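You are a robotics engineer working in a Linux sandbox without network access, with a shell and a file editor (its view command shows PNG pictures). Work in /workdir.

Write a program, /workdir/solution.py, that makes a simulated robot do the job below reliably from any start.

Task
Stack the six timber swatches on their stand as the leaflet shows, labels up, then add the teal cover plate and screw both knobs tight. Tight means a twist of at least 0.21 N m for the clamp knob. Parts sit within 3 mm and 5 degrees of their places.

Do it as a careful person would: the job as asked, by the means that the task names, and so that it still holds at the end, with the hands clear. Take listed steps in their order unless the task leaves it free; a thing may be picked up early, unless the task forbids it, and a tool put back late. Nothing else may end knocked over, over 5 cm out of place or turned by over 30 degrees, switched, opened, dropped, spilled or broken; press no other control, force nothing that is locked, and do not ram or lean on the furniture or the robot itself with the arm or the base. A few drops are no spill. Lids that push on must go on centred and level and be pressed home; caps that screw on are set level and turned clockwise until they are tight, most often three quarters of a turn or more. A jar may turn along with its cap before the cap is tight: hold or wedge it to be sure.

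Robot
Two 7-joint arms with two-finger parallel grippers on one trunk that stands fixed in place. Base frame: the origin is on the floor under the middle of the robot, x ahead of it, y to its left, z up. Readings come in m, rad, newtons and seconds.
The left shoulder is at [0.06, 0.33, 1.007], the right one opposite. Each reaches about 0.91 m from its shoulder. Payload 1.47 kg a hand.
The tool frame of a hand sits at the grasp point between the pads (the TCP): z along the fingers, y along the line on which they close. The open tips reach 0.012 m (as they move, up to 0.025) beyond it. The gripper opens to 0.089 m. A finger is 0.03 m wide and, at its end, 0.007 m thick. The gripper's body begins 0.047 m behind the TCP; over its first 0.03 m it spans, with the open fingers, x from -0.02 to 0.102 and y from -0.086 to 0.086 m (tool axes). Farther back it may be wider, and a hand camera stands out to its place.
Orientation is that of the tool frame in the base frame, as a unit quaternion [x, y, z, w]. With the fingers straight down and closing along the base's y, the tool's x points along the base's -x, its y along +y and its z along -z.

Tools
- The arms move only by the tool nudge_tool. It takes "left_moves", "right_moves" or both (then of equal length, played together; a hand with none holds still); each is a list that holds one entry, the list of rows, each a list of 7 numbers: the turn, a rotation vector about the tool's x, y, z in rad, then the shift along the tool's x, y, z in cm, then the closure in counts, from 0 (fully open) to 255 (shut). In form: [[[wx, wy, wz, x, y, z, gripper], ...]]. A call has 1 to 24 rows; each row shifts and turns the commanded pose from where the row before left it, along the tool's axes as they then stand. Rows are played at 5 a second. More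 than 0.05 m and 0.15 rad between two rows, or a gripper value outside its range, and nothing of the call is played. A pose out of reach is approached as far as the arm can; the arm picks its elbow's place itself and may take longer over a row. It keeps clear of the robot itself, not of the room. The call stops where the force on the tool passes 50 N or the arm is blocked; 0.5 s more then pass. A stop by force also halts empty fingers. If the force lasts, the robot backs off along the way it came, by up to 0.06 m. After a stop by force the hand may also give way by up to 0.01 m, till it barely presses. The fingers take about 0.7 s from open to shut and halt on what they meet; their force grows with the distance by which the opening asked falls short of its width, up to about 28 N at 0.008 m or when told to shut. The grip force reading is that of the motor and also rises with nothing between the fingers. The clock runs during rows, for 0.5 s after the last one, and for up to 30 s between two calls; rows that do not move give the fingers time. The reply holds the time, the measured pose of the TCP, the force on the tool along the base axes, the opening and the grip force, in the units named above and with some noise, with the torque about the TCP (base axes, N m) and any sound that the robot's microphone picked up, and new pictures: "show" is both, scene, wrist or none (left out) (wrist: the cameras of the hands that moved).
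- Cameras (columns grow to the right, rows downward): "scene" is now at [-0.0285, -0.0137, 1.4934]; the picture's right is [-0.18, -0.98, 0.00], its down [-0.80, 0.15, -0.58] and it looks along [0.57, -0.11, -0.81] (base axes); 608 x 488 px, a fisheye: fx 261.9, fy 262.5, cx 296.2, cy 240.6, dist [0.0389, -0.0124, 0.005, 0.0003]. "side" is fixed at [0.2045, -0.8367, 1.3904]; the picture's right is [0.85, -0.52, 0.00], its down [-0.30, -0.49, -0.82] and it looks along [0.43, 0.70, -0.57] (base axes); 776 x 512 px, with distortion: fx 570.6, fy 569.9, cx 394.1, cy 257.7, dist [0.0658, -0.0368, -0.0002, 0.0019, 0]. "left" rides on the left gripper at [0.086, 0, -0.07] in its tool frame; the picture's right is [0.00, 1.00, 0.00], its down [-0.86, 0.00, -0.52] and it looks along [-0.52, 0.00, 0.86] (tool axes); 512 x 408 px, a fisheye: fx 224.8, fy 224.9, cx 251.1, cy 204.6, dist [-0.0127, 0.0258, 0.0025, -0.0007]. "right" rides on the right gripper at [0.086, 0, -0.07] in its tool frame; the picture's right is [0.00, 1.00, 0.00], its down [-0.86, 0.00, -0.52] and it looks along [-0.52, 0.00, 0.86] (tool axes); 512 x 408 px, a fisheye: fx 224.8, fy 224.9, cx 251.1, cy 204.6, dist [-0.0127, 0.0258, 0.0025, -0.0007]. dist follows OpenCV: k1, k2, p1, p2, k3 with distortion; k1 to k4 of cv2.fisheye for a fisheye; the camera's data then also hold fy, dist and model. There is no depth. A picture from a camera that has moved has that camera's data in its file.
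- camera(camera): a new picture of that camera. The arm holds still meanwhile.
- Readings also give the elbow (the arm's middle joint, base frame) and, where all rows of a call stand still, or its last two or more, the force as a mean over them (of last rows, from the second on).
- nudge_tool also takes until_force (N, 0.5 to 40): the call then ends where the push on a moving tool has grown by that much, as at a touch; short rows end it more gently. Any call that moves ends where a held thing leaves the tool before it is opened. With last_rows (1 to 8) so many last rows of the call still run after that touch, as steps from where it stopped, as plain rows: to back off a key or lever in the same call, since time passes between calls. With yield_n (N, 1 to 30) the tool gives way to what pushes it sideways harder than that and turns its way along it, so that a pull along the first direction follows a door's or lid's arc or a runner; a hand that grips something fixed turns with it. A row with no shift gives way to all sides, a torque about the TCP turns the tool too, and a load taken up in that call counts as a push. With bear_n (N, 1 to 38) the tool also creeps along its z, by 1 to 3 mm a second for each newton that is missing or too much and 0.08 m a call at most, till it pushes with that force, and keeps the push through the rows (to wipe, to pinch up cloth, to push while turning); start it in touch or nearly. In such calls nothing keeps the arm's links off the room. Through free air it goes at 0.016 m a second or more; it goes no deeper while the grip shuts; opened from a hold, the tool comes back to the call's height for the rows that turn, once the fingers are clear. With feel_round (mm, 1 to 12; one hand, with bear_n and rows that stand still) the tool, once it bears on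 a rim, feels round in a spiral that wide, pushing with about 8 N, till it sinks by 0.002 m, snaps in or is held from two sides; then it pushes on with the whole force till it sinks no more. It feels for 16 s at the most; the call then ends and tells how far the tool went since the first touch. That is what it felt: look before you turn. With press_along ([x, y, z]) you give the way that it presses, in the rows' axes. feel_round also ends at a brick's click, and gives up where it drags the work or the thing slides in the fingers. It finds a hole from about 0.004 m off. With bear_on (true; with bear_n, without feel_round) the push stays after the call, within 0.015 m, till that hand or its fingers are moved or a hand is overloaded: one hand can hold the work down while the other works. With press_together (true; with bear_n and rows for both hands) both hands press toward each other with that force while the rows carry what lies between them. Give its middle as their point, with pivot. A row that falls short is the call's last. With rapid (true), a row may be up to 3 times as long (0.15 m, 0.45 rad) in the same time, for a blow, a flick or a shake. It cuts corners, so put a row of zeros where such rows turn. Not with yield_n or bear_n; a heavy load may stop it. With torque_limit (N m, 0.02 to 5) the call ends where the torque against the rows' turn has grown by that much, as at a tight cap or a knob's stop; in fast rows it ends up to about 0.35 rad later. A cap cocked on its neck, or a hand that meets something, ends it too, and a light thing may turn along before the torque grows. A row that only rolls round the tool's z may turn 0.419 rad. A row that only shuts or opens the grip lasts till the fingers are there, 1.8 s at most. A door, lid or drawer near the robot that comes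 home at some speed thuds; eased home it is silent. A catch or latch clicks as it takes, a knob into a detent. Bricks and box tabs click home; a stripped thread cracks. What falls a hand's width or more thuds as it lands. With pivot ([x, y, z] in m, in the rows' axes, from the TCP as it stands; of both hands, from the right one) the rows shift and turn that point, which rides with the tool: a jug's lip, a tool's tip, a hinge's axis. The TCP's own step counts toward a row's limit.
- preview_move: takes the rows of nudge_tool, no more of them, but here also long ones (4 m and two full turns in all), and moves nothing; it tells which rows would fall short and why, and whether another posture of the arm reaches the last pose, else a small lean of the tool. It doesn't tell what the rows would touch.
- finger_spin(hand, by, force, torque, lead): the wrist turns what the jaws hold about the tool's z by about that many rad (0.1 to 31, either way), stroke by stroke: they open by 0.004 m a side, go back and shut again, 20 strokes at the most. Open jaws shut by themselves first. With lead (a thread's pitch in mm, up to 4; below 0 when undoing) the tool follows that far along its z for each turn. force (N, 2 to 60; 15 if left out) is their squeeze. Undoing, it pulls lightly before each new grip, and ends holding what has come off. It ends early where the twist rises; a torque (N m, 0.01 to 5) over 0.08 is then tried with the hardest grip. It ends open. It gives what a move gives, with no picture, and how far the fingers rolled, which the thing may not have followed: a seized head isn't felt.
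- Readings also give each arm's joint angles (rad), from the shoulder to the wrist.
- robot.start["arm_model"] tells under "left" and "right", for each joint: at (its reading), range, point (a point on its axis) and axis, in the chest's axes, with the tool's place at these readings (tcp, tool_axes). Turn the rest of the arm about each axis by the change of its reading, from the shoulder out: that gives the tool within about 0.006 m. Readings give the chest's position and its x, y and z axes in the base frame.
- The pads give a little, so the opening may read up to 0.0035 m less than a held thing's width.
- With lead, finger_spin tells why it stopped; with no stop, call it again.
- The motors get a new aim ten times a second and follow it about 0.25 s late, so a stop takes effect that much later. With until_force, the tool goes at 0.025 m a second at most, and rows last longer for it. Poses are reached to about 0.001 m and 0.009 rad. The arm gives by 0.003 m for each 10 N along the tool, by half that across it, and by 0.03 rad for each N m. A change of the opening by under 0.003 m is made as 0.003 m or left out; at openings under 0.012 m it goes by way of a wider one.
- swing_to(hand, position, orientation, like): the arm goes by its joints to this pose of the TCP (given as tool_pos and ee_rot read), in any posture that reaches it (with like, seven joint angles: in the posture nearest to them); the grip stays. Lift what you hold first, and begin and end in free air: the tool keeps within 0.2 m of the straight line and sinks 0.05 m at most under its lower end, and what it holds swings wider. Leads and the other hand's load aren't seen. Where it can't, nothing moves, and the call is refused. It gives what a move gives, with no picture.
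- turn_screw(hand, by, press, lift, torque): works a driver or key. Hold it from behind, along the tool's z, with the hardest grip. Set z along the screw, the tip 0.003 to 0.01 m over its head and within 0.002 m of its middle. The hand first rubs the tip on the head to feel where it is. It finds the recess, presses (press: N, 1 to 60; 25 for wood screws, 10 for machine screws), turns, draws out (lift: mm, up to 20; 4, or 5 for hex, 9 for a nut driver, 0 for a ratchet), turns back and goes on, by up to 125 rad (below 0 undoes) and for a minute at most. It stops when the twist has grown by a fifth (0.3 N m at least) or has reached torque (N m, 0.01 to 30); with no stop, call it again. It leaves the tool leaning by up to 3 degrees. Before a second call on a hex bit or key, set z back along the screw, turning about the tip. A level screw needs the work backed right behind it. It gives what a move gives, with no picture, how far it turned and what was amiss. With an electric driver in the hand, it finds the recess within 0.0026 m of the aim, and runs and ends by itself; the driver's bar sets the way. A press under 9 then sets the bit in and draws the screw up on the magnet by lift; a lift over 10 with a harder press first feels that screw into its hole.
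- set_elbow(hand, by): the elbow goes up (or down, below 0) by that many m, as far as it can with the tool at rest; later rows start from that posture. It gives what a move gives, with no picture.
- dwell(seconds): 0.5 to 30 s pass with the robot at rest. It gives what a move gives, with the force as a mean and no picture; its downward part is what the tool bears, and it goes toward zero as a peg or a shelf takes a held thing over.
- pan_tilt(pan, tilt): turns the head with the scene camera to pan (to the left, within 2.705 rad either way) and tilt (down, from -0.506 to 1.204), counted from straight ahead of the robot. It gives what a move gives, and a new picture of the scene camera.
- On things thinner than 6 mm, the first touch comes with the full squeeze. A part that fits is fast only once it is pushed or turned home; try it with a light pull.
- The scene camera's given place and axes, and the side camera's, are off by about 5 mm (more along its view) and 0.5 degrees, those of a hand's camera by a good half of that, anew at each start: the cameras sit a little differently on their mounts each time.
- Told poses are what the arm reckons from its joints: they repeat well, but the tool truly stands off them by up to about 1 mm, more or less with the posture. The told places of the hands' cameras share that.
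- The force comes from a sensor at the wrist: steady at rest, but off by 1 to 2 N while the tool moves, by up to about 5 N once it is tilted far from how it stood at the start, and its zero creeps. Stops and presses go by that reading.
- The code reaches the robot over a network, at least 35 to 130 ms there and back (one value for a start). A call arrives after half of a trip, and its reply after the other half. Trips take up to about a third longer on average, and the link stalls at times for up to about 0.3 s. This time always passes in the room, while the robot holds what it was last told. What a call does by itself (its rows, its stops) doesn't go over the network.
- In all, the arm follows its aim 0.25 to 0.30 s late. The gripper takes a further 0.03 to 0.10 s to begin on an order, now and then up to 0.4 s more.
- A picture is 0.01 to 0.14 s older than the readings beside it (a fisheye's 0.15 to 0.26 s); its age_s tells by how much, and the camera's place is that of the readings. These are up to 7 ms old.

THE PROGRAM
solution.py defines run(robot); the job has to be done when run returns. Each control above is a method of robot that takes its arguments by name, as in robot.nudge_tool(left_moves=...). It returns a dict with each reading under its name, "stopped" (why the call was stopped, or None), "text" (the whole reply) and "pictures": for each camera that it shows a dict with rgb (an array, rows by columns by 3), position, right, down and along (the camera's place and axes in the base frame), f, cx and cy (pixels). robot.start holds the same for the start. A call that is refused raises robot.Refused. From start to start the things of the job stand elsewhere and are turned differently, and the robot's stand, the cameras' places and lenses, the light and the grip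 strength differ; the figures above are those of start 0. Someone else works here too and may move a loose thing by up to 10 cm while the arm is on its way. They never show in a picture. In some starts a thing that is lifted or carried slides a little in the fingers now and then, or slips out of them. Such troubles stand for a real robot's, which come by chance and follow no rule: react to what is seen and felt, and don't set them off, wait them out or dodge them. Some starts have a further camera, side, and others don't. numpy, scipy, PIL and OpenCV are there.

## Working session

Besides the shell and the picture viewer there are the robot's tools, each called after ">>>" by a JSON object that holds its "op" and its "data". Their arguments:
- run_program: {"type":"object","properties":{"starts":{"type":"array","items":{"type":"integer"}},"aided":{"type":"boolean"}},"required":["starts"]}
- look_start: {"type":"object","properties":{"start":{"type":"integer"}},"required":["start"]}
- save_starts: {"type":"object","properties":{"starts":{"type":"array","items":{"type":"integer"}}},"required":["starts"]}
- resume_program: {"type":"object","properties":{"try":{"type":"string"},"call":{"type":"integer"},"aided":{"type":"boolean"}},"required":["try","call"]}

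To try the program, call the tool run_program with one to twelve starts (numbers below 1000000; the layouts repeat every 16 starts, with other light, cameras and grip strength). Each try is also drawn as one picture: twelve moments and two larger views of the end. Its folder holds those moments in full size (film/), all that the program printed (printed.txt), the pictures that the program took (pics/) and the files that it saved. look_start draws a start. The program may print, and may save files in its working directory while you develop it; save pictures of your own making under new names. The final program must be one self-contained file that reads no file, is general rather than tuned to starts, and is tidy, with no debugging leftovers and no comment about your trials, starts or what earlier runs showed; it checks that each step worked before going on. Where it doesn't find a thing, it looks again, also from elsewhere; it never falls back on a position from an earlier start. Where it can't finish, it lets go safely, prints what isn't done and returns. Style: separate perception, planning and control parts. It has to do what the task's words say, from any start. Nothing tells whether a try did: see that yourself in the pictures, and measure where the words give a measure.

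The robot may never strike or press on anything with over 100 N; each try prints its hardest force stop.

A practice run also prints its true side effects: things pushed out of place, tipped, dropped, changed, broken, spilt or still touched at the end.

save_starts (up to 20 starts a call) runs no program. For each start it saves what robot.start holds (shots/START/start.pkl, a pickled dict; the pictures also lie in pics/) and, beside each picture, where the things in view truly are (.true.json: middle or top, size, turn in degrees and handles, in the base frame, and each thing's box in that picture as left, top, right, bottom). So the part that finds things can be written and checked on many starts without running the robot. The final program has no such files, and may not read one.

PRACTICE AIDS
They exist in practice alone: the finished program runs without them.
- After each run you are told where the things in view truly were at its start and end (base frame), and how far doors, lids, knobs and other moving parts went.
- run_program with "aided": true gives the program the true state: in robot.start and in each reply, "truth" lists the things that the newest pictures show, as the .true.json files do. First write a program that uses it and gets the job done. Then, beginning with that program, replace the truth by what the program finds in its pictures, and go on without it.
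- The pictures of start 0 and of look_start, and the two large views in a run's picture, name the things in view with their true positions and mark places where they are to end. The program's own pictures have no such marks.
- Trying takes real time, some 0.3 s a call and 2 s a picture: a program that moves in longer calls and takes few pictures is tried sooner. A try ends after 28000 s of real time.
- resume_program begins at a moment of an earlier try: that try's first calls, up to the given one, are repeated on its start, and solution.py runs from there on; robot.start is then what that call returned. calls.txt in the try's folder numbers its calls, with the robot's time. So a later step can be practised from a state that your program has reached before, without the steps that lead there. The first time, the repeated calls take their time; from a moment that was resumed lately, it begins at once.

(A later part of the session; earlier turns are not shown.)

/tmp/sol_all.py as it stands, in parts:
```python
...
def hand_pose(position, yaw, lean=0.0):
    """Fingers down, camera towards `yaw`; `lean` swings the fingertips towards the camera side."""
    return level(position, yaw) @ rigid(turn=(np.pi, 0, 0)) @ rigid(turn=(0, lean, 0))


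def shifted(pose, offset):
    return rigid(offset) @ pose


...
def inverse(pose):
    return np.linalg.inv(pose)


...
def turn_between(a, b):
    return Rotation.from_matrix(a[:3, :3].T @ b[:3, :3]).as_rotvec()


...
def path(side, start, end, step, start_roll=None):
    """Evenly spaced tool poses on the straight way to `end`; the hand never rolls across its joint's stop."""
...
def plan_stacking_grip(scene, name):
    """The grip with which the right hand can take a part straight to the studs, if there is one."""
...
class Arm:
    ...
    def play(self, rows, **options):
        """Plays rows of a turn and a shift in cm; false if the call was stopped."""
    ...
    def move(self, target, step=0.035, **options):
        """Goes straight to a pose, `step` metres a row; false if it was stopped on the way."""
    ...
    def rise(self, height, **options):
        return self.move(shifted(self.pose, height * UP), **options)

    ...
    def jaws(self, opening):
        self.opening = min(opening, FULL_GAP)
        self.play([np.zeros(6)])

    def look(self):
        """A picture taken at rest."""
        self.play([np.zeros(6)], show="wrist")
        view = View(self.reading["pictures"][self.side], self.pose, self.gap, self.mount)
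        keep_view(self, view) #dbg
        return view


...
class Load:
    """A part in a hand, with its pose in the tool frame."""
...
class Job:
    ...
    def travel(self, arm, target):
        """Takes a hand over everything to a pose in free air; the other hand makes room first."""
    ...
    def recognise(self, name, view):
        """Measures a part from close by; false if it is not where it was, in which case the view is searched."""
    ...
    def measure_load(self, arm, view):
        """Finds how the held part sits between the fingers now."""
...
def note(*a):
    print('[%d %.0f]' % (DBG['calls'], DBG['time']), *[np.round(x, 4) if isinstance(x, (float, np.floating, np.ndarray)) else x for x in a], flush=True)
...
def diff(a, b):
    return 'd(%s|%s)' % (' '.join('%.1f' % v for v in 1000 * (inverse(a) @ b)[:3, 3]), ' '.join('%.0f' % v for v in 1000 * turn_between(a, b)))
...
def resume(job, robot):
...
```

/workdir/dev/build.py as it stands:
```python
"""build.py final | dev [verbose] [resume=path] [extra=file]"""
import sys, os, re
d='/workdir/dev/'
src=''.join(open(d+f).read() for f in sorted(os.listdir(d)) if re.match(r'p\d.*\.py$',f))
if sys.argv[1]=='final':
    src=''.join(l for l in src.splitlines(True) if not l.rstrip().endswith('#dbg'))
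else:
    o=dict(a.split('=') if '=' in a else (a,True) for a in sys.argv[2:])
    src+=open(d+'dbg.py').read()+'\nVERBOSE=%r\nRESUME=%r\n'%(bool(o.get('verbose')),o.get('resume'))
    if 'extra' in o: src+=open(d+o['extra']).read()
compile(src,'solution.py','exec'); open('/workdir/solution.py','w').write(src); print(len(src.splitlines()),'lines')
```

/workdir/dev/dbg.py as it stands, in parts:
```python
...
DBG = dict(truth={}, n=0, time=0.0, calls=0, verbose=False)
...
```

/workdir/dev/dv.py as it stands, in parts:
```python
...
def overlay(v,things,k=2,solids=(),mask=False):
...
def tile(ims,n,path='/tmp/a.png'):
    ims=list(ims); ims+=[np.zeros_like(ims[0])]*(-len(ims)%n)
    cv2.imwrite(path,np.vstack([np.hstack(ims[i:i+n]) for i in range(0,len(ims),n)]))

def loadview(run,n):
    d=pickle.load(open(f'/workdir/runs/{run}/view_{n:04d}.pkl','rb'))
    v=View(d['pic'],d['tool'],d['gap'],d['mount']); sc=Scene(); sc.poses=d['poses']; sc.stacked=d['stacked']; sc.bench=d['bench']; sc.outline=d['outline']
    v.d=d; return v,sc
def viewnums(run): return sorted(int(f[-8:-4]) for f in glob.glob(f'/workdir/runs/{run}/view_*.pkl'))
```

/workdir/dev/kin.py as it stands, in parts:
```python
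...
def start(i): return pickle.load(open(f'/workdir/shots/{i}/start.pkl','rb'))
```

View /tmp/a.png

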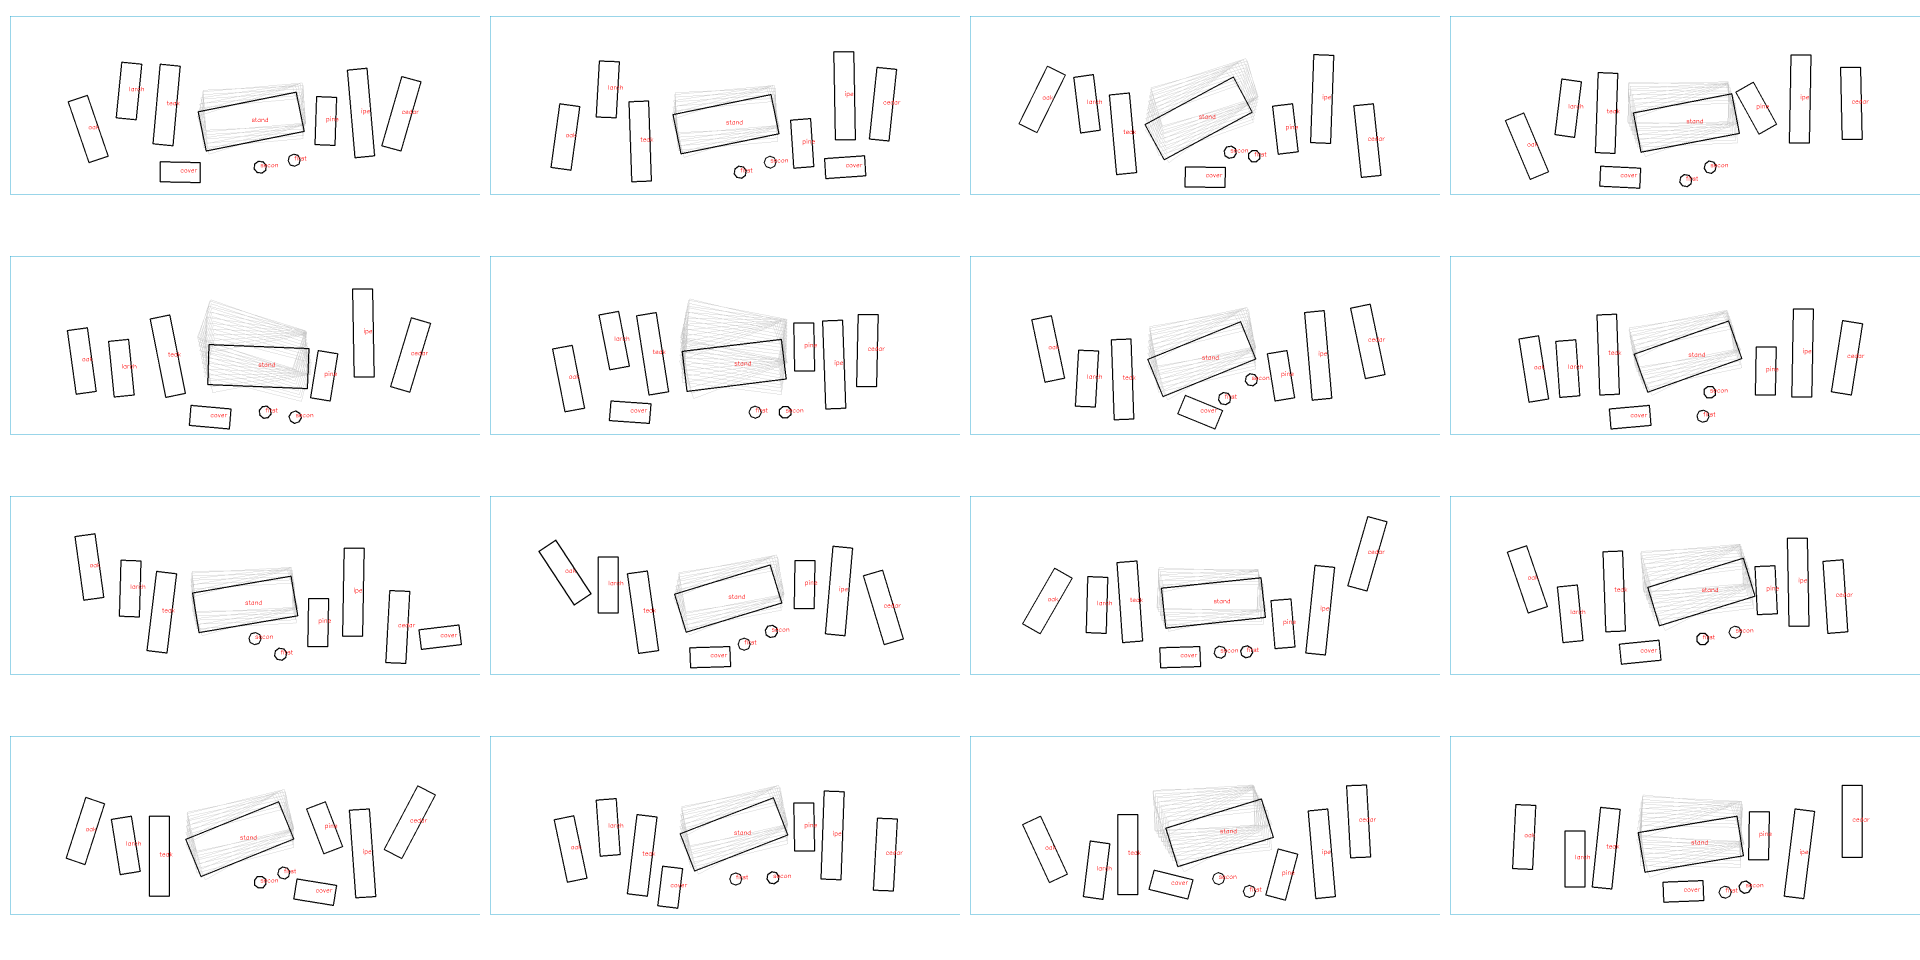

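```bash
cd /workdir/dev; python build.py dev verbose
```

```text
1279 lines
```

>>> {"op": "run_program", "data": {"starts": [8], "aided": true}}

```text
start 8: the program crashed; ended at 140 s after 84 calls; force stops 0; side effects: none; picture: runs/005_start8/film.png
truly, at the start (base frame, m): swatch stand middle [0.733, -0.104, 0.793], turned -90.0 degrees; ipe swatch middle [0.72, -0.383, 0.746], turned -1.0 degrees; teak swatch middle [0.67, 0.096, 0.746], turned -7.0 degrees; cedar swatch middle [0.633, -0.494, 0.746], turned -3.0 degrees; oak swatch middle [0.783, 0.277, 0.746], turned 8.0 degrees; larch swatch middle [0.729, 0.175, 0.746], turned -2.0 degrees; pine swatch middle [0.644, -0.295, 0.746], turned -1.0 degrees; cover plate middle [0.605, -0.045, 0.744], turned -83.0 degrees; clamp knob middle [0.604, -0.137, 0.748], turned -118.0 degrees; clamp knob middle [0.565, -0.201, 0.748], turned -99.0 degrees
truly, at the end (base frame, m): swatch stand middle [0.693, -0.112, 0.793], turned -82.0 degrees; ipe swatch middle [0.657, -0.114, 0.759], turned -83.0 degrees; teak swatch middle [0.67, 0.096, 0.746], turned -7.0 degrees; cedar swatch middle [0.633, -0.494, 0.746], turned -3.0 degrees; oak swatch middle [0.783, 0.277, 0.746], turned 8.0 degrees; larch swatch middle [0.729, 0.175, 0.746], turned -2.0 degrees; pine swatch middle [0.644, -0.295, 0.746], turned -1.0 degrees; cover plate middle [0.557, -0.061, 0.744], turned -83.0 degrees; clamp knob middle [0.604, -0.137, 0.748], turned -118.0 degrees; clamp knob middle [0.565, -0.201, 0.748], turned -99.0 degrees; swatch stack leaflet middle [0.957, -0.083, 0.873], turned -89.0 degrees
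 0.0887  
[68 120]     r [ 0.7252 -0.3834  0.8455] d(0.1 -0.8 0.0|4 4 2) F [0.1, 0.0, 0.1] [0.01, 0.01, 0.0] g 0.0887  
[69 121] confirm ipe d(-0.0 -0.9 -0.1|0 0 -1) hole:32/1.00 holeE:10/1.00 mark:11/1.00 side:88/0.81 T(0.1 -1.2 -0.5)
[70 122]     r [ 0.7251 -0.3843  0.7905] d(0.4 0.5 -0.6|-2 -4 1) F [0.3, -0.4, 0.0] [0.07, 0.03, -0.01] g 0.064  
[71 124]     r [ 0.7251 -0.3843  0.7655] d(0.1 -0.6 1.0|6 -4 -7) F [-0.3, 0.0, 0.1] [0.01, -0.04, 0.0] g 0.064 {'until_force': 4} 
[72 124]     r [ 0.7251 -0.3843  0.7655] d(-0.1 0.2 -0.7|-6 4 1) F [-0.4, -0.5, -0.2] [0.08, -0.06, -0.01] g 0.064  
[73 126]     r [ 0.7251 -0.3843  0.7655] d(-0.5 1.0 0.5|2 -2 1) F [0.1, -0.2, 0.1] [0.02, 0.01, -0.01] g 0.064  
[74 127]     r [ 0.7251 -0.3843  0.7655] d(-0.2 -0.1 0.1|2 -2 1) F [0.0, -0.1, 0.0] [0.01, 0.0, -0.01] g 0.064  
[76 130]     r [ 0.7252 -0.3844  0.7957] d(0.3 -1.4 -0.3|0 0 0) F [-0.1, 0.2, -1.6] [-0.02, -0.03, -0.01] g 0.05  
[77 131]     r [ 0.7255 -0.383   0.8061] d(-0.3 0.0 0.9|0 0 0) F [-0.1, -0.3, -1.9] [0.04, -0.02, -0.01] g 0.05  
[78 134]     r [ 0.6093 -0.1276  0.8901] d(0.4 0.5 -0.1|2 6 -2) F [0.0, -0.1, -1.7] [0.0, 0.01, -0.01] g 0.05  
[79 135]     r [ 0.6093 -0.1276  0.8901] d(-0.3 -1.1 0.3|-2 -2 1) F [0.0, 0.0, -1.6] [0.0, -0.02, -0.01] g 0.05  
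[80 135] held ipe d(-0.9 -0.3 -2.9|0 -13 -2) hole:21/1.00 labelE:10/1.00 mark:11/1.00 side:56/1.00
[80 135] confirm stand d(0.3 -0.3 -0.1|0 -0 -0) holeE:2/1.00 labelE:14/1.00 side:50/0.94 stud:28/0.89 T(-0.2 -0.9 0.1)
[81 137] SOUND thud
[81 137]     r [ 0.694  -0.1167  0.8899] d(0.5 2.2 0.8|-5 1 2) F [0.1, -0.1, -0.3] [0.01, 0.02, 0.0] g 0.0  stopped in row 3 (right hand): the held thing left the tool; the commanded pose is now the measured one
[82 138] SLIPPED ipe 0.0
[83 138]     r [ 0.6918 -0.1175  0.9193] d(0.5 0.3 2.3|-2 1 0) F [-0.2, -0.3, -1.3] [0.05, -0.02, 0.0] g 0.0  
Traceback (most recent call last):
  File "solution.py", line 1224, in run
    job.stack(name)
    ~~~~~~~~~^^^^^^
  File "solution.py", line 1181, in stack
    self.measure_load(arm, arm.look())
    ~~~~~~~~~~~~~~~~~^^^^^^^^^^^^^^^^^
  File "solution.py", line 1070, in measure_load
    self.check_load(arm)
    ~~~~~~~~~~~~~~~^^^^^
  File "solution.py", line 1038, in check_load
    raise Slipped
<run_path>.Slipped
```

```bash
cd /workdir; cut -c1-200 runs/005_start8/printed.txt | head -130; wc -l dev/p*.py
```

```text
[1 5]     r [ 0.42 -0.42  1.02] d(0.3 0.0 -0.4|-0 -2 -0) F [0.0, -0.5, -0.2] [0.07, -0.01, 0.01] g 0.0887  
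[3 12]     l [0.56 0.16 0.96] d(-0.6 -0.2 0.3|2 -1 0) F [-0.4, -0.8, -0.4] [0.11, -0.07, 0.06] g 0.0887  
[5 16]     l [0.68 0.2  0.89] d(-0.4 0.5 0.1|-0 -6 -3) F [-0.2, 0.2, -0.2] [-0.03, -0.04, 0.01] g 0.0887  
[6 16]     l [0.68 0.2  0.89] d(0.4 -0.1 -0.3|-3 3 -3) F [0.1, 0.1, -0.1] [-0.03, 0.01, 0.01] g 0.0887  
[8 22]     l [0.68 0.2  0.89] d(-0.1 -0.3 -0.4|-3 -0 0) F [0.0, 0.0, 0.0] [0.01, 0.0, -0.01] g 0.0887  
[10 25]     l [0.42 0.4  1.02] d(-0.2 -0.8 -0.4|2 -0 4) F [0.2, 0.0, -0.2] [0.0, 0.04, 0.0] g 0.0887  
[11 26]     l [0.42 0.4  1.02] d(0.8 -0.8 0.0|2 -0 4) F [0.0, 0.1, 0.0] [-0.02, 0.0, 0.0] g 0.0887  
[12 28]     r [ 0.56 -0.42  0.96] d(0.5 0.1 -0.6|0 -1 -2) F [-0.6, -0.5, 0.0] [0.06, -0.1, 0.04] g 0.0887  
[14 31]     r [ 0.56 -0.13  0.96] d(0.2 -0.3 -0.6|-2 3 -2) F [0.4, -0.2, -0.2] [0.03, 0.02, 0.02] g 0.0887  
[16 35]     r [ 0.66 -0.16  0.9 ] d(-0.1 0.5 0.8|3 0 1) F [-0.1, -0.1, -0.3] [0.03, -0.03, 0.01] g 0.0887  
[18 40]     r [ 0.66 -0.16  0.9 ] d(-0.3 0.0 -0.2|6 -2 4) F [0.2, 0.1, -0.5] [0.0, 0.02, 0.01] g 0.0887  
[19 40]     r [ 0.66 -0.16  0.9 ] d(0.7 0.1 -0.8|-4 -4 -8) F [-0.3, 0.0, -0.3] [0.01, -0.06, 0.0] g 0.0887  
[21 44]     r [ 0.66 -0.16  0.9 ] d(-0.0 -0.3 -0.2|1 -2 2) F [0.4, -0.7, -0.4] [0.1, 0.05, 0.0] g 0.0887  
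[22 45] found stand [ 0.7328 -0.1064  0.7527] T(-0.2 -2.4 -0.3)
[22 45] found ipe [ 0.7197 -0.3851  0.7517] T(-0.3 -2.1 -0.5)
[22 45] found teak [0.6727 0.0974 0.7516] T(2.7 1.4 0.1)
[22 45] found cedar [ 0.6328 -0.4962  0.7528] T(-0.2 -2.2 -0.3)
[22 45] found oak [0.7864 0.2786 0.751 ] T(3.4 1.6 0.5)
[22 45] found larch [0.7324 0.1763 0.7505] T(3.4 1.3 -0.1)
[22 45] found pine [ 0.6432 -0.2968  0.7514] T(-0.8 -1.8 0.4)
[22 45] found cover [ 0.6056 -0.0466  0.7469] T(0.6 -1.6 0.2)
[22 45] found first knob [ 0.6043 -0.1392  0.7562] T(0.3 -2.2 1.9)
[22 45] found second knob [ 0.5645 -0.2027  0.7567] T(-0.5 -1.7 -7.8)
[22 45] calibrated right [-0.3911 -0.7586 -1.0223 -1.648  -3.3269  2.6986] 0.7411 0.1369 41
[22 45] calibrated left [ 1.728   0.6137 -1.6827 -6.9476  0.311  -1.2502] 0.7411 0.1565 17
[22 45] == checkpoint survey
[22 45] drag [-0.047  -0.0171  0.    ] ['cover'] -0.0329
[22 45] move cover right lean 0.0 x 0.0 to [ 0.5575 -0.0625] 96.6449
[24 60]     r [ 0.6059 -0.0458  0.8871] d(-0.3 -0.0 -0.2|-1 -4 -0) F [0.3, -0.3, -0.5] [0.04, 0.04, 0.01] g 0.0887  
[25 61]     r [ 0.6059 -0.0458  0.8448] d(-0.3 -1.1 0.9|-1 1 -3) F [0.1, 0.2, -0.2] [-0.01, 0.0, 0.01] g 0.0887  
[26 62] confirm cover d(-0.3 0.0 1.9|0 -0 -5) hole:32/0.94 holeE:10/1.00 side:40/0.95 T(0.9 -1.1 -0.6)
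[27 63]     r [ 0.6059 -0.0461  0.7917] d(-0.5 0.6 -0.0|1 1 1) F [0.1, -0.2, -0.4] [0.02, 0.01, 0.0] g 0.064  
[28 65]     r [ 0.6059 -0.0461  0.7667] d(0.1 0.4 0.2|1 1 1) F [-0.3, 0.3, 0.0] [-0.04, -0.04, 0.01] g 0.064 {'until_force': 4} 
[29 66]     r [ 0.6059 -0.0461  0.7667] d(0.6 -0.4 -0.0|1 1 1) F [-0.1, 0.3, -0.1] [-0.03, -0.04, 0.0] g 0.064  
[30 67]     r [ 0.6059 -0.0461  0.7667] d(-0.4 0.3 -0.0|-4 -2 1) F [-0.1, 0.1, -0.4] [0.0, -0.03, 0.02] g 0.064  
[31 68]     r [ 0.6059 -0.0461  0.7667] d(-0.3 0.4 -0.1|1 1 1) F [-0.1, -0.1, -0.4] [0.02, -0.03, 0.0] g 0.064  
[32 68]     r [ 0.6059 -0.0461  0.7667] d(0.1 -0.7 -0.1|1 1 1) F [0.1, -0.2, -0.3] [0.04, 0.0, 0.01] g 0.064  
[34 71]     r [ 0.6054 -0.0461  0.797 ] d(0.6 -0.1 0.2|2 -7 0) F [0.0, 0.5, -0.8] [-0.07, -0.01, 0.0] g 0.05  
[35 72]     r [ 0.5575 -0.0624  0.7965] d(-0.5 -0.2 0.7|-0 3 -3) F [-0.2, -0.3, -0.8] [0.06, -0.03, 0.01] g 0.05  
[36 73] held cover d(-0.3 -0.3 -0.8|1 1 -3) hole:32/0.97 holeE:10/1.00 labelE:20/0.95 side:21/1.00
[37 74]     r [ 0.5571 -0.0622  0.7769] d(0.1 0.2 -0.6|1 2 -1) F [0.0, 0.2, -0.3] [-0.02, -0.01, 0.0] g 0.05  
[38 75]     r [ 0.5571 -0.0622  0.7629] d(0.3 0.2 -4.2|-5 -2 1) F [-0.1, -0.5, 0.3] [0.1, 0.01, 0.0] g 0.05 {'until_force': 3} stopped in row 5 (
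[40 77]     r [ 0.5572 -0.0619  0.8171] d(-0.6 0.0 0.4|0 0 0) F [-0.2, -0.1, -0.5] [0.02, -0.04, 0.01] g 0.064  
[40 77] drag [-0.047  -0.0171  0.    ] [] -0.0329
[41 78]     r [ 0.5573 -0.0625  0.8871] d(0.7 -0.1 -0.8|-3 -0 0) F [0.1, -0.4, -0.4] [0.07, 0.01, 0.0] g 0.0887  
[42 82]     r [ 0.6933 -0.069   0.8971] d(0.2 1.0 1.0|2 -4 2) F [-0.2, -0.4, 0.0] [0.06, -0.04, 0.03] g 0.0887  
[43 83]     r [ 0.6933 -0.069   0.8971] d(-0.3 -0.7 -0.1|1 -4 -2) F [0.0, -0.4, 0.0] [0.06, -0.01, 0.03] g 0.0887  
[44 84] confirm stand d(2.0 -0.2 0.3|-0 0 -2) holeE:20/0.90 labelE:20/1.00 mark:28/0.64 side:90/1.00 stud:28/0.89 T(-0.2 -1.4 -0.6)
[45 85]     r [ 0.7056 -0.0711  0.8758] d(-0.6 0.6 0.2|-6 3 3) F [0.2, -0.1, 0.0] [0.02, 0.03, 0.01] g 0.0279  
[46 88]     r [ 0.7331 -0.0714  0.8281] d(0.1 -1.3 0.4|-2 2 -4) F [0.0, -0.1, -0.3] [0.03, -0.03, 0.02] g 0.0279 {'until_force': 4} 
[48 92]     r [ 0.6861 -0.0882  0.828 ] d(-1.6 -5.9 2.4|8 -2 -6) F [5.0, 5.6, -0.7] [0.06, 0.06, 0.07] g 0.0076  
[50 94]     r [ 0.6458 -0.0822  0.8945] d(1.1 4.9 -2.1|-3 0 5) F [0.1, -0.8, -0.1] [0.11, 0.0, 0.05] g 0.0276  
[52 96] unconfirmed stand holeE:20/0.90 labelE:20/1.00 mark:28/0.86 side:100/0.75 stud:28/0.04
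[52 96] found stand [ 0.7017 -0.1164  0.754 ] T(-0.3 -1.4 -0.1)
[52 96] drag [-0.0188  0.0068  0.    ] [] 0.0079
[53 98]     r [ 0.659  -0.086   0.8973] d(1.4 -0.2 -0.4|-4 -1 -0) F [0.0, -0.4, -0.1] [0.05, -0.02, 0.02] g 0.0887  
[54 99]     r [ 0.659  -0.086   0.8973] d(-0.5 0.2 -0.2|5 1 4) F [0.0, -0.4, 0.2] [0.06, 0.01, 0.03] g 0.0887  
[55 100] confirm stand d(-0.1 0.0 0.1|1 0 -0) holeE:20/0.90 labelE:20/1.00 mark:28/0.74 side:90/1.00 stud:28/0.93 T(-0.3 -1.3 -0.1)
[56 101]     r [ 0.6714 -0.0848  0.8757] d(-0.4 -0.3 0.3|-8 0 -1) F [0.0, -0.3, -0.3] [0.05, -0.03, 0.02] g 0.0279  
[57 104]     r [ 0.6988 -0.0824  0.828 ] d(-0.8 -0.4 0.9|1 3 1) F [-0.2, -0.3, 0.2] [0.05, -0.01, 0.02] g 0.0279 {'until_force': 4} 
[59 106]     r [ 0.6798 -0.0757  0.8271] d(2.6 4.3 2.9|3 4 -3) F [7.6, -3.3, 0.1] [-0.04, -0.18, -0.02] g 0.0076  
[61 109]     r [ 0.6432 -0.0829  0.8949] d(-1.8 -3.8 -3.5|4 -8 1) F [0.6, -0.6, -0.3] [0.09, 0.04, 0.05] g 0.0276  
[63 111] confirm stand d(4.5 6.8 0.2|0 0 -5) holeE:20/0.95 labelE:20/1.00 mark:28/0.75 side:100/1.00 stud:28/0.93 T(-0.6 -0.7 0.1)
[64 115]     r [ 0.6923 -0.1127  0.8902] d(-0.8 0.2 0.3|3 -5 -1) F [0.0, -0.1, -0.6] [0.03, -0.01, -0.01] g 0.0887  
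[65 115]     r [ 0.6923 -0.1127  0.8902] d(0.4 -0.1 -0.1|0 7 -1) F [-0.1, -0.3, -0.2] [0.05, -0.01, 0.0] g 0.0887  
[66 116] confirm stand d(0.0 0.7 -0.0|0 -1 -1) holeE:20/0.96 labelE:20/1.00 mark:28/0.38 side:100/1.00 stud:56/0.78 T(0.1 -0.6 0.1)
[66 116] == checkpoint drawn
[67 119]     r [ 0.7252 -0.3834  0.8871] d(-0.5 0.4 -0.1|-4 0 0) F [-0.5, -0.3, -0.2] [0.04, -0.07, -0.01] g 0.0887  
[68 120]     r [ 0.7252 -0.3834  0.8455] d(0.1 -0.8 0.0|4 4 2) F [0.1, 0.0, 0.1] [0.01, 0.01, 0.0] g 0.0887  
[69 121] confirm ipe d(-0.0 -0.9 -0.1|0 0 -1) hole:32/1.00 holeE:10/1.00 mark:11/1.00 side:88/0.81 T(0.1 -1.2 -0.5)
[70 122]     r [ 0.7251 -0.3843  0.7905] d(0.4 0.5 -0.6|-2 -4 1) F [0.3, -0.4, 0.0] [0.07, 0.03, -0.01] g 0.064  
[71 124]     r [ 0.7251 -0.3843  0.7655] d(0.1 -0.6 1.0|6 -4 -7) F [-0.3, 0.0, 0.1] [0.01, -0.04, 0.0] g 0.064 {'until_force': 4} 
[72 124]     r [ 0.7251 -0.3843  0.7655] d(-0.1 0.2 -0.7|-6 4 1) F [-0.4, -0.5, -0.2] [0.08, -0.06, -0.01] g 0.064  
[73 126]     r [ 0.7251 -0.3843  0.7655] d(-0.5 1.0 0.5|2 -2 1) F [0.1, -0.2, 0.1] [0.02, 0.01, -0.01] g 0.064  
[74 127]     r [ 0.7251 -0.3843  0.7655] d(-0.2 -0.1 0.1|2 -2 1) F [0.0, -0.1, 0.0] [0.01, 0.0, -0.01] g 0.064  
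[76 130]     r [ 0.7252 -0.3844  0.7957] d(0.3 -1.4 -0.3|0 0 0) F [-0.1, 0.2, -1.6] [-0.02, -0.03, -0.01] g 0.05  
[77 131]     r [ 0.7255 -0.383   0.8061] d(-0.3 0.0 0.9|0 0 0) F [-0.1, -0.3, -1.9] [0.04, -0.02, -0.01] g 0.05  
[78 134]     r [ 0.6093 -0.1276  0.8901] d(0.4 0.5 -0.1|2 6 -2) F [0.0, -0.1, -1.7] [0.0, 0.01, -0.01] g 0.05  
[79 135]     r [ 0.6093 -0.1276  0.8901] d(-0.3 -1.1 0.3|-2 -2 1) F [0.0, 0.0, -1.6] [0.0, -0.02, -0.01] g 0.05  
[80 135] held ipe d(-0.9 -0.3 -2.9|0 -13 -2) hole:21/1.00 labelE:10/1.00 mark:11/1.00 side:56/1.00
[80 135] confirm stand d(0.3 -0.3 -0.1|0 -0 -0) holeE:2/1.00 labelE:14/1.00 side:50/0.94 stud:28/0.89 T(-0.2 -0.9 0.1)
[81 137] SOUND thud
[81 137]     r [ 0.694  -0.1167  0.8899] d(0.5 2.2 0.8|-5 1 2) F [0.1, -0.1, -0.3] [0.01, 0.02, 0.0] g 0.0  stopped in row 3 (right hand): the held thing left the tool; the commanded pose is now the m
[82 138] SLIPPED ipe 0.0
[83 138]     r [ 0.6918 -0.1175  0.9193] d(0.5 0.3 2.3|-2 1 0) F [-0.2, -0.3, -1.3] [0.05, -0.02, 0.0] g 0.0  
Traceback (most recent call last):
  File "solution.py", line 1224, in run
    job.stack(name)
    ~~~~~~~~~^^^^^^
  File "solution.py", line 1181, in stack
    self.measure_load(arm, arm.look())
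    ~~~~~~~~~~~~~~~~~^^^^^^^^^^^^^^^^^
  File "solution.py", line 1070, in measure_load
    self.check_load(arm)
    ~~~~~~~~~~~~~~~^^^^^
  File "solution.py", line 1038, in check_load
    raise Slipped
<run_path>.Slipped
  148 dev/p0_model.py
  252 dev/p1_perception.py
   43 dev/p2_calib.py
  166 dev/p3_find.py
  245 dev/p4_plan.py
   65 dev/p5_control.py
  306 dev/p6_job.py
 1225 total
```

View /workdir/runs/005_start8/film.png

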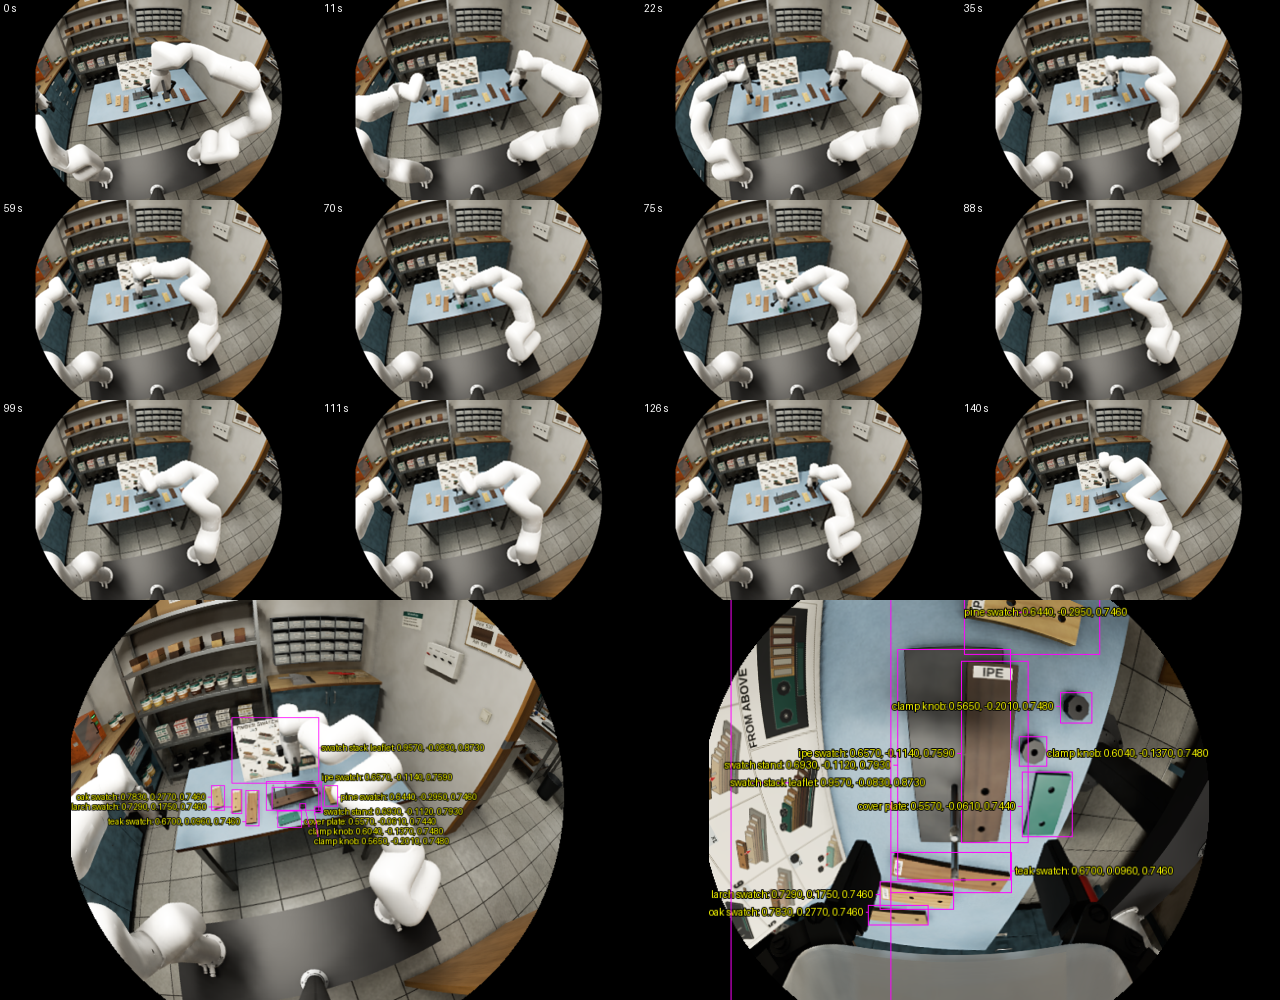

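```bash
cd /workdir/dev; tail -8 ../runs/005_start8/calls.txt | cut -c1-300; cat > t8.py <<'E'
from dv import *
run=sys.argv[1]; ims=[]
for n in map(int,sys.argv[2:]):
    v,sc=loadview(run,n); th=dict(sc.poses); hid=[]
    v.rgb=255*(v.rgb/255)**.6
    if v.d['load']: th={v.d['load'][0]:v.tool@v.d['load'][1]}
    ims.append(overlay(v,th,k=1.5,solids=hid))
tile(ims,2)
E
python -c "
from dv import *
print(viewnums('005_start8'))"; python t8.py 005_start8 36 80 69 82
```

```text
77 131.2 s nudge_tool
78 133.9 s nudge_tool
79 134.7 s nudge_tool
80 135.4 s nudge_tool
81 136.8 s nudge_tool
82 137.5 s nudge_tool
83 138.3 s nudge_tool
84 139.6 s nudge_tool
[4, 7, 9, 13, 15, 17, 20, 22, 26, 36, 44, 52, 55, 63, 66, 69, 80, 82]
```

View /tmp/a.png

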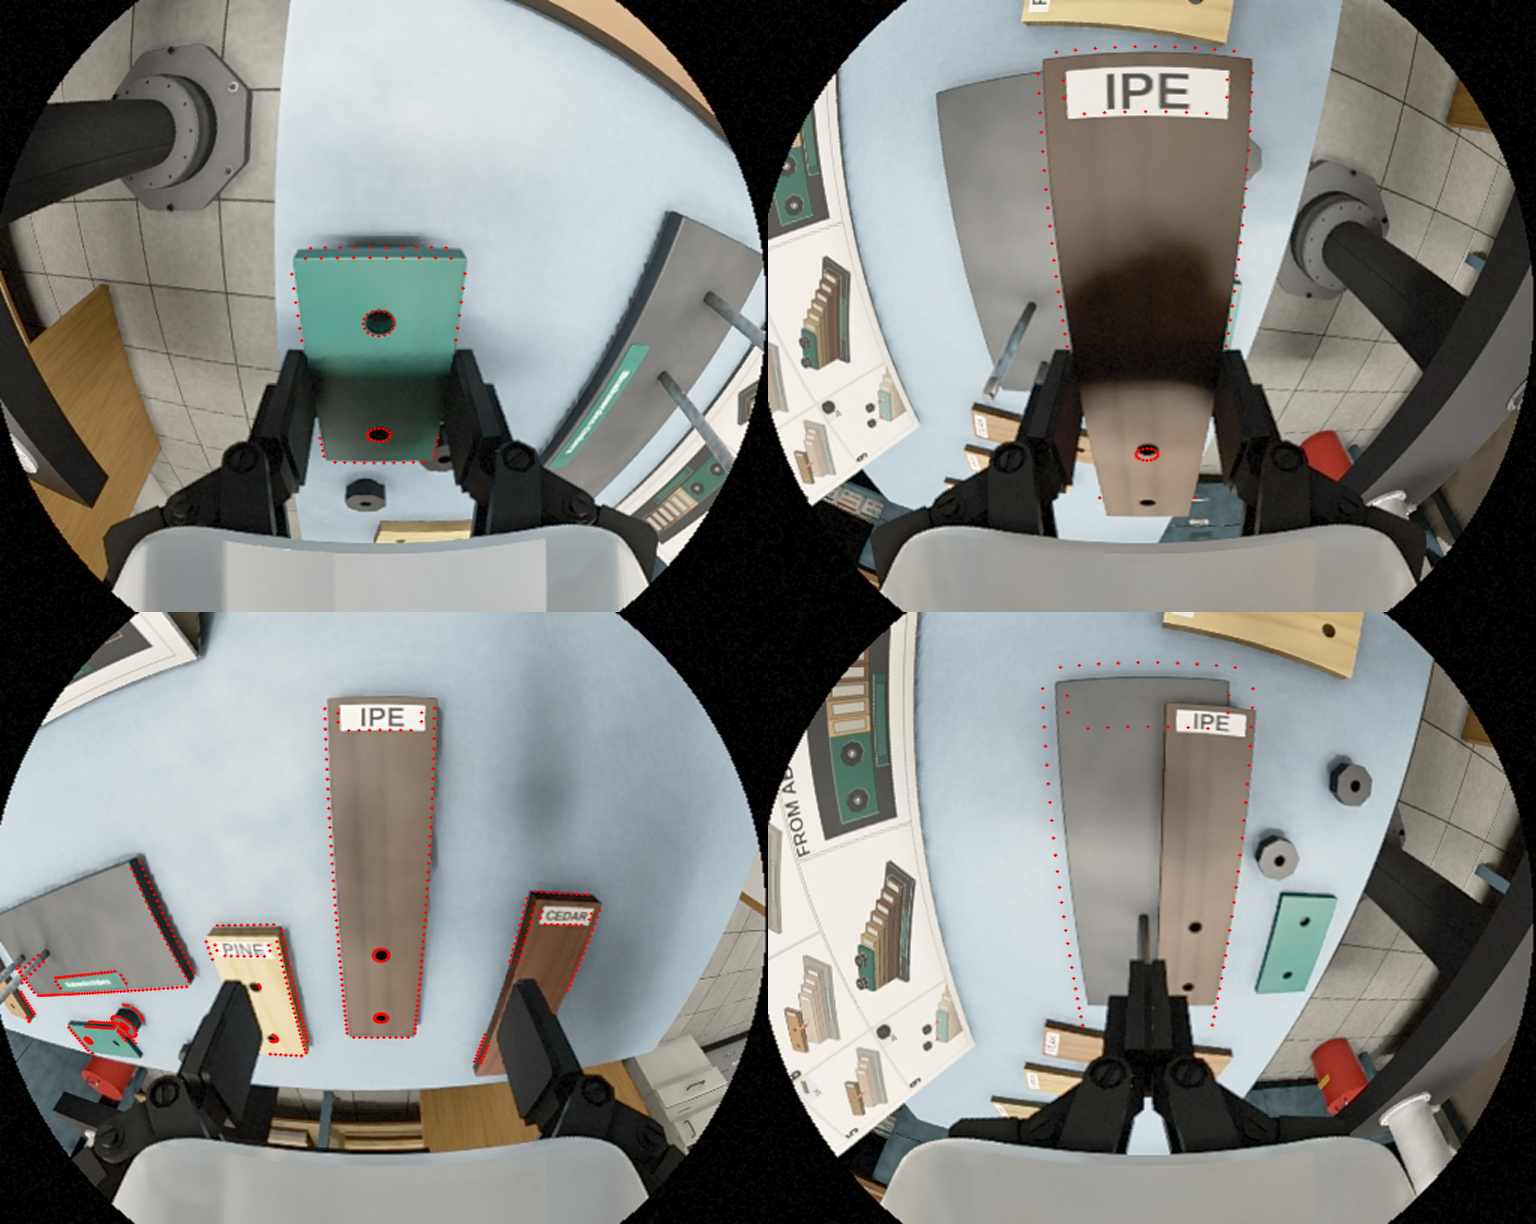

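```bash
cd /workdir/dev; cat > x1.py <<'E'

def run(robot):
    job = resume(Job(robot), robot); arm = job.right; sc = job.scene
    print(robot.start['text'][:1500])
    DBG['verbose'] = False
    def watch(t, n, tag):
        out = [diff(t, arm.pose)]
        for _ in range(n):
            arm.play([np.zeros(6)]); out.append(diff(t, arm.pose))
        note(tag, *out)
    aim = arm.pose
    def go(t, step=0.035, n=4, tag=''):
        nonlocal aim
        poses = [aim, *path('right', aim, t, step)]
        arm.play([(*turn_between(a, b), *100 * (inverse(a) @ b)[:3, 3]) for a, b in zip(poses, poses[1:])]); aim = t
        watch(t, n, tag)
    base = sc.poses['stand'] @ hand_pose((0, 0, STUD_HEIGHT + 0.05), 0)
    go(shifted(base, (-.08, 0, .02)), tag='out'); go(base, tag='in')
    for d in ((.0005, 0, 0), (.001, 0, 0), (.001, .0005, 0), (.001, .001, 0), (0, 0, 0)): go(shifted(base, d), n=2, tag=str(d))
    go(shifted(base, (0, 0, -.008)), step=.002, tag='down'); go(shifted(base, (0, 0, -.016)), step=.001, tag='down')
    go(base, tag='up')
    grip = plan_stacking_grip(sc, 'ipe')
    job.travel(arm, shifted(sc.poses['ipe'] @ grip, HOVER * UP)); job.recognise('ipe', arm.look())
    arm.opening = .064; t = sc.poses['ipe'] @ grip; arm.move(shifted(t, .02 * UP)); arm.move(t, step=.005); arm.jaws(0)
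    job.load = Load('ipe', inverse(arm.pose) @ sc.poses.pop('ipe'))
    job.measure_load(arm, arm.look()); arm.rise(.02)
    for i in range(3):
        job.measure_load(arm, arm.look()); arm.reading = arm.robot.dwell(seconds=5)
    for i in range(2):
        arm.move(shifted(arm.pose, (0, .06, 0))); job.measure_load(arm, arm.look())
        arm.move(shifted(arm.pose, (0, -.06, 0))); job.measure_load(arm, arm.look())
E
python build.py dev resume=/workdir/runs/005_start8/cp_drawn.pkl extra=x1.py
```

```text
1310 lines
```

>>> {"op": "resume_program", "data": {"try": "005_start8", "call": 66, "aided": true}}

```text
start 8: the program crashed; ended at 186 s after 60 calls; force stops 0; side effects: none; picture: runs/006_start8/film.png
truly, at the start (base frame, m): swatch stand middle [0.733, -0.104, 0.793], turned -90.0 degrees; ipe swatch middle [0.72, -0.383, 0.746], turned -1.0 degrees; teak swatch middle [0.67, 0.096, 0.746], turned -7.0 degrees; cedar swatch middle [0.633, -0.494, 0.746], turned -3.0 degrees; oak swatch middle [0.783, 0.277, 0.746], turned 8.0 degrees; larch swatch middle [0.729, 0.175, 0.746], turned -2.0 degrees; pine swatch middle [0.644, -0.295, 0.746], turned -1.0 degrees; cover plate middle [0.605, -0.045, 0.744], turned -83.0 degrees; clamp knob middle [0.604, -0.137, 0.748], turned -118.0 degrees; clamp knob middle [0.565, -0.201, 0.748], turned -99.0 degrees
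truly, at the end (base frame, m): swatch stand middle [0.693, -0.112, 0.793], turned -82.0 degrees; ipe swatch middle [0.72, -0.38, 0.746], turned -1.0 degrees; teak swatch middle [0.67, 0.096, 0.746], turned -7.0 degrees; cedar swatch middle [0.633, -0.494, 0.746], turned -3.0 degrees; oak swatch middle [0.783, 0.277, 0.746], turned 8.0 degrees; larch swatch middle [0.729, 0.175, 0.746], turned -2.0 degrees; pine swatch middle [0.644, -0.295, 0.746], turned -1.0 degrees; cover plate middle [0.557, -0.061, 0.744], turned -83.0 degrees; clamp knob middle [0.604, -0.137, 0.748], turned -118.0 degrees; clamp knob middle [0.565, -0.201, 0.748], turned -99.0 degrees; swatch stack leaflet middle [0.957, -0.083, 0.873], turned -89.0 degrees
3) d(-0.1 0.2 0.8|1 -2 -2) d(-0.1 0.3 0.7|1 -2 -2) d(-0.1 0.2 0.7|1 -2 -2) d(-0.1 0.2 0.7|1 -2 -2)
[79 127] (0.0005, 0, 0) d(-0.2 0.7 0.7|1 -2 -2) d(-0.2 0.7 0.7|1 -2 -2) d(-0.2 0.7 0.7|1 -2 -2)
[82 129] (0.001, 0, 0) d(-0.9 0.1 -0.4|1 -2 -2) d(-0.8 0.1 -0.5|1 -2 -2) d(-0.9 0.1 -0.5|1 -2 -2)
[85 131] (0.001, 0.0005, 0) d(-0.3 0.0 -0.5|1 -2 -2) d(-0.4 0.1 -0.5|1 -2 -2) d(-0.3 0.0 -0.5|1 -2 -2)
[88 134] (0.001, 0.001, 0) d(0.1 0.2 -0.5|1 -2 -2) d(0.2 0.1 -0.5|1 -2 -2) d(0.2 0.1 -0.5|1 -2 -2)
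[91 136] (0, 0, 0) d(-1.0 -0.2 -0.6|1 -2 -2) d(-1.0 -0.2 -0.5|1 -2 -2) d(-1.0 -0.2 -0.5|1 -2 -2)
[96 141] down d(-0.4 -0.2 0.4|1 -2 -2) d(-0.1 -0.1 -0.2|1 -2 -2) d(-0.1 -0.1 -0.2|1 -2 -2) d(-0.1 -0.1 -0.2|1 -2 -2) d(-0.1 -0.1 -0.2|1 -2 -2)
[101 146] down d(-0.0 -0.1 0.1|1 -2 -2) d(0.1 -0.1 0.1|1 -2 -2) d(-0.0 -0.1 -0.0|1 -2 -2) d(-0.0 -0.1 -0.0|1 -2 -2) d(-0.0 -0.1 -0.0|1 -2 -2)
[106 150] up d(0.2 -0.1 -0.0|1 -2 -2) d(0.2 -0.2 -0.0|1 -2 -2) d(0.2 -0.1 0.1|1 -2 -2) d(0.2 -0.1 -0.0|1 -2 -2) d(0.2 -0.1 -0.0|1 -2 -2)
[109 154] confirm ipe d(0.2 -0.9 0.1|-0 0 -1) hole:32/1.00 holeE:10/1.00 mark:11/0.91 side:88/0.76 T(0.3 -1.2 -0.5)
[113 160] held ipe d(-0.7 0.0 0.4|-0 -2 -0) hole:16/1.00 labelE:10/1.00 mark:11/1.00 side:36/0.97
[115 161] held ipe d(0.1 -0.1 0.2|-1 -1 0) hole:16/1.00 labelE:10/1.00 mark:11/1.00 side:34/0.88
[117 168] held ipe d(-0.1 0.0 0.1|-1 -1 0) hole:16/1.00 labelE:10/1.00 mark:11/1.00 side:34/0.88
[119 174] held ipe d(-0.1 0.0 -0.0|-0 -0 -0) hole:16/1.00 labelE:10/1.00 mark:11/1.00 side:34/0.88
[122 181] held ipe d(-0.1 0.4 -0.2|-0 0 0) hole:16/1.00 labelE:10/1.00 mark:11/1.00 side:35/1.00
[123 183]     r [ 0.7257 -0.3844  0.7852] d(-0.7 -0.7 1.2|0 0 0) F [-0.1, -0.1, -0.2] [0.03, -0.02, 0.0] g 0.0177  stopped in row 2 (right hand): the held thing left the tool; the commanded pose is now the measured one
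[124 183] SLIPPED ipe 0.0
Traceback (most recent call last):
  File "solution.py", line 1310, in run
    arm.move(shifted(arm.pose, (0, -.06, 0))); job.measure_load(arm, arm.look())
                                               ~~~~~~~~~~~~~~~~^^^^^^^^^^^^^^^^^
  File "solution.py", line 1070, in measure_load
    self.check_load(arm)
    ~~~~~~~~~~~~~~~^^^^^
  File "solution.py", line 1038, in check_load
    raise Slipped
<run_path>.Slipped
```

```bash
cd /workdir; head -30 runs/006_start8/printed.txt | cut -c1-400
```

```text
time: 116.2
left_tool_pos: [0.4207, 0.4004, 1.0201]
left_ee_rot: [1.0, -0.002, 0.0, -0.001]
left_ft_force: [0.3, 0.3, 0.0]
left_mean force: [0.06, 0.32, 0.07]
left_ft_torque: [-0.05, 0.05, 0.01]
left_finger_gap: 0.0887
left_finger_force: 0.1
left_joint angles: [-0.611, -0.403, 0.358, 2.257, 0.143, 1.267, -0.328]
left_elbow: [0.0131, 0.275, 1.296]
right_tool_pos: [0.6923, -0.113, 0.8905]
right_ee_rot: [0.756, -0.655, 0.001, 0.002]
right_ft_force: [0.1, -0.3, -0.2]
right_mean force: [0.0, -0.27, -0.22]
right_ft_torque: [0.05, 0.01, 0.0]
right_finger_gap: 0.0887
right_finger_force: 0.0
right_joint angles: [0.618, 0.84, -0.496, 1.112, 0.372, 1.276, 1.587]
right_elbow: [0.2769, -0.206, 1.168]
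right joints allow a turn about the tool's z of: [1.571, -5.061]
chest position: [-0.0, 0.0001, 1.0071]
chest axes: [[1.0, 0.0, 0.0], [0.0, 1.0, 0.0], [0.0, 0.0, 1.0]]
head pan, tilt: [-0.262, 0.836]
[71 120] out d(0.4 0.5 1.3|2 3 -1) d(-0.5 0.6 0.7|2 3 -1) d(-0.4 0.5 0.7|2 3 -1) d(-0.4 0.5 0.7|2 3 -1) d(-0.5 0.5 0.7|2 3 -1)
[76 124] in d(-1.8 0.5 0.1|-0 -3 -3) d(-0.1 0.2 0.8|1 -2 -2) d(-0.1 0.3 0.7|1 -2 -2) d(-0.1 0.2 0.7|1 -2 -2) d(-0.1 0.2 0.7|1 -2 -2)
[79 127] (0.0005, 0, 0) d(-0.2 0.7 0.7|1 -2 -2) d(-0.2 0.7 0.7|1 -2 -2) d(-0.2 0.7 0.7|1 -2 -2)
[82 129] (0.001, 0, 0) d(-0.9 0.1 -0.4|1 -2 -2) d(-0.8 0.1 -0.5|1 -2 -2) d(-0.9 0.1 -0.5|1 -2 -2)
[85 131] (0.001, 0.0005, 0) d(-0.3 0.0 -0.5|1 -2 -2) d(-0.4 0.1 -0.5|1 -2 -2) d(-0.3 0.0 -0.5|1 -2 -2)
[88 134] (0.001, 0.001, 0) d(0.1 0.2 -0.5|1 -2 -2) d(0.2 0.1 -0.5|1 -2 -2) d(0.2 0.1 -0.5|1 -2 -2)
[91 136] (0, 0, 0) d(-1.0 -0.2 -0.6|1 -2 -2) d(-1.0 -0.2 -0.5|1 -2 -2) d(-1.0 -0.2 -0.5|1 -2 -2)
```

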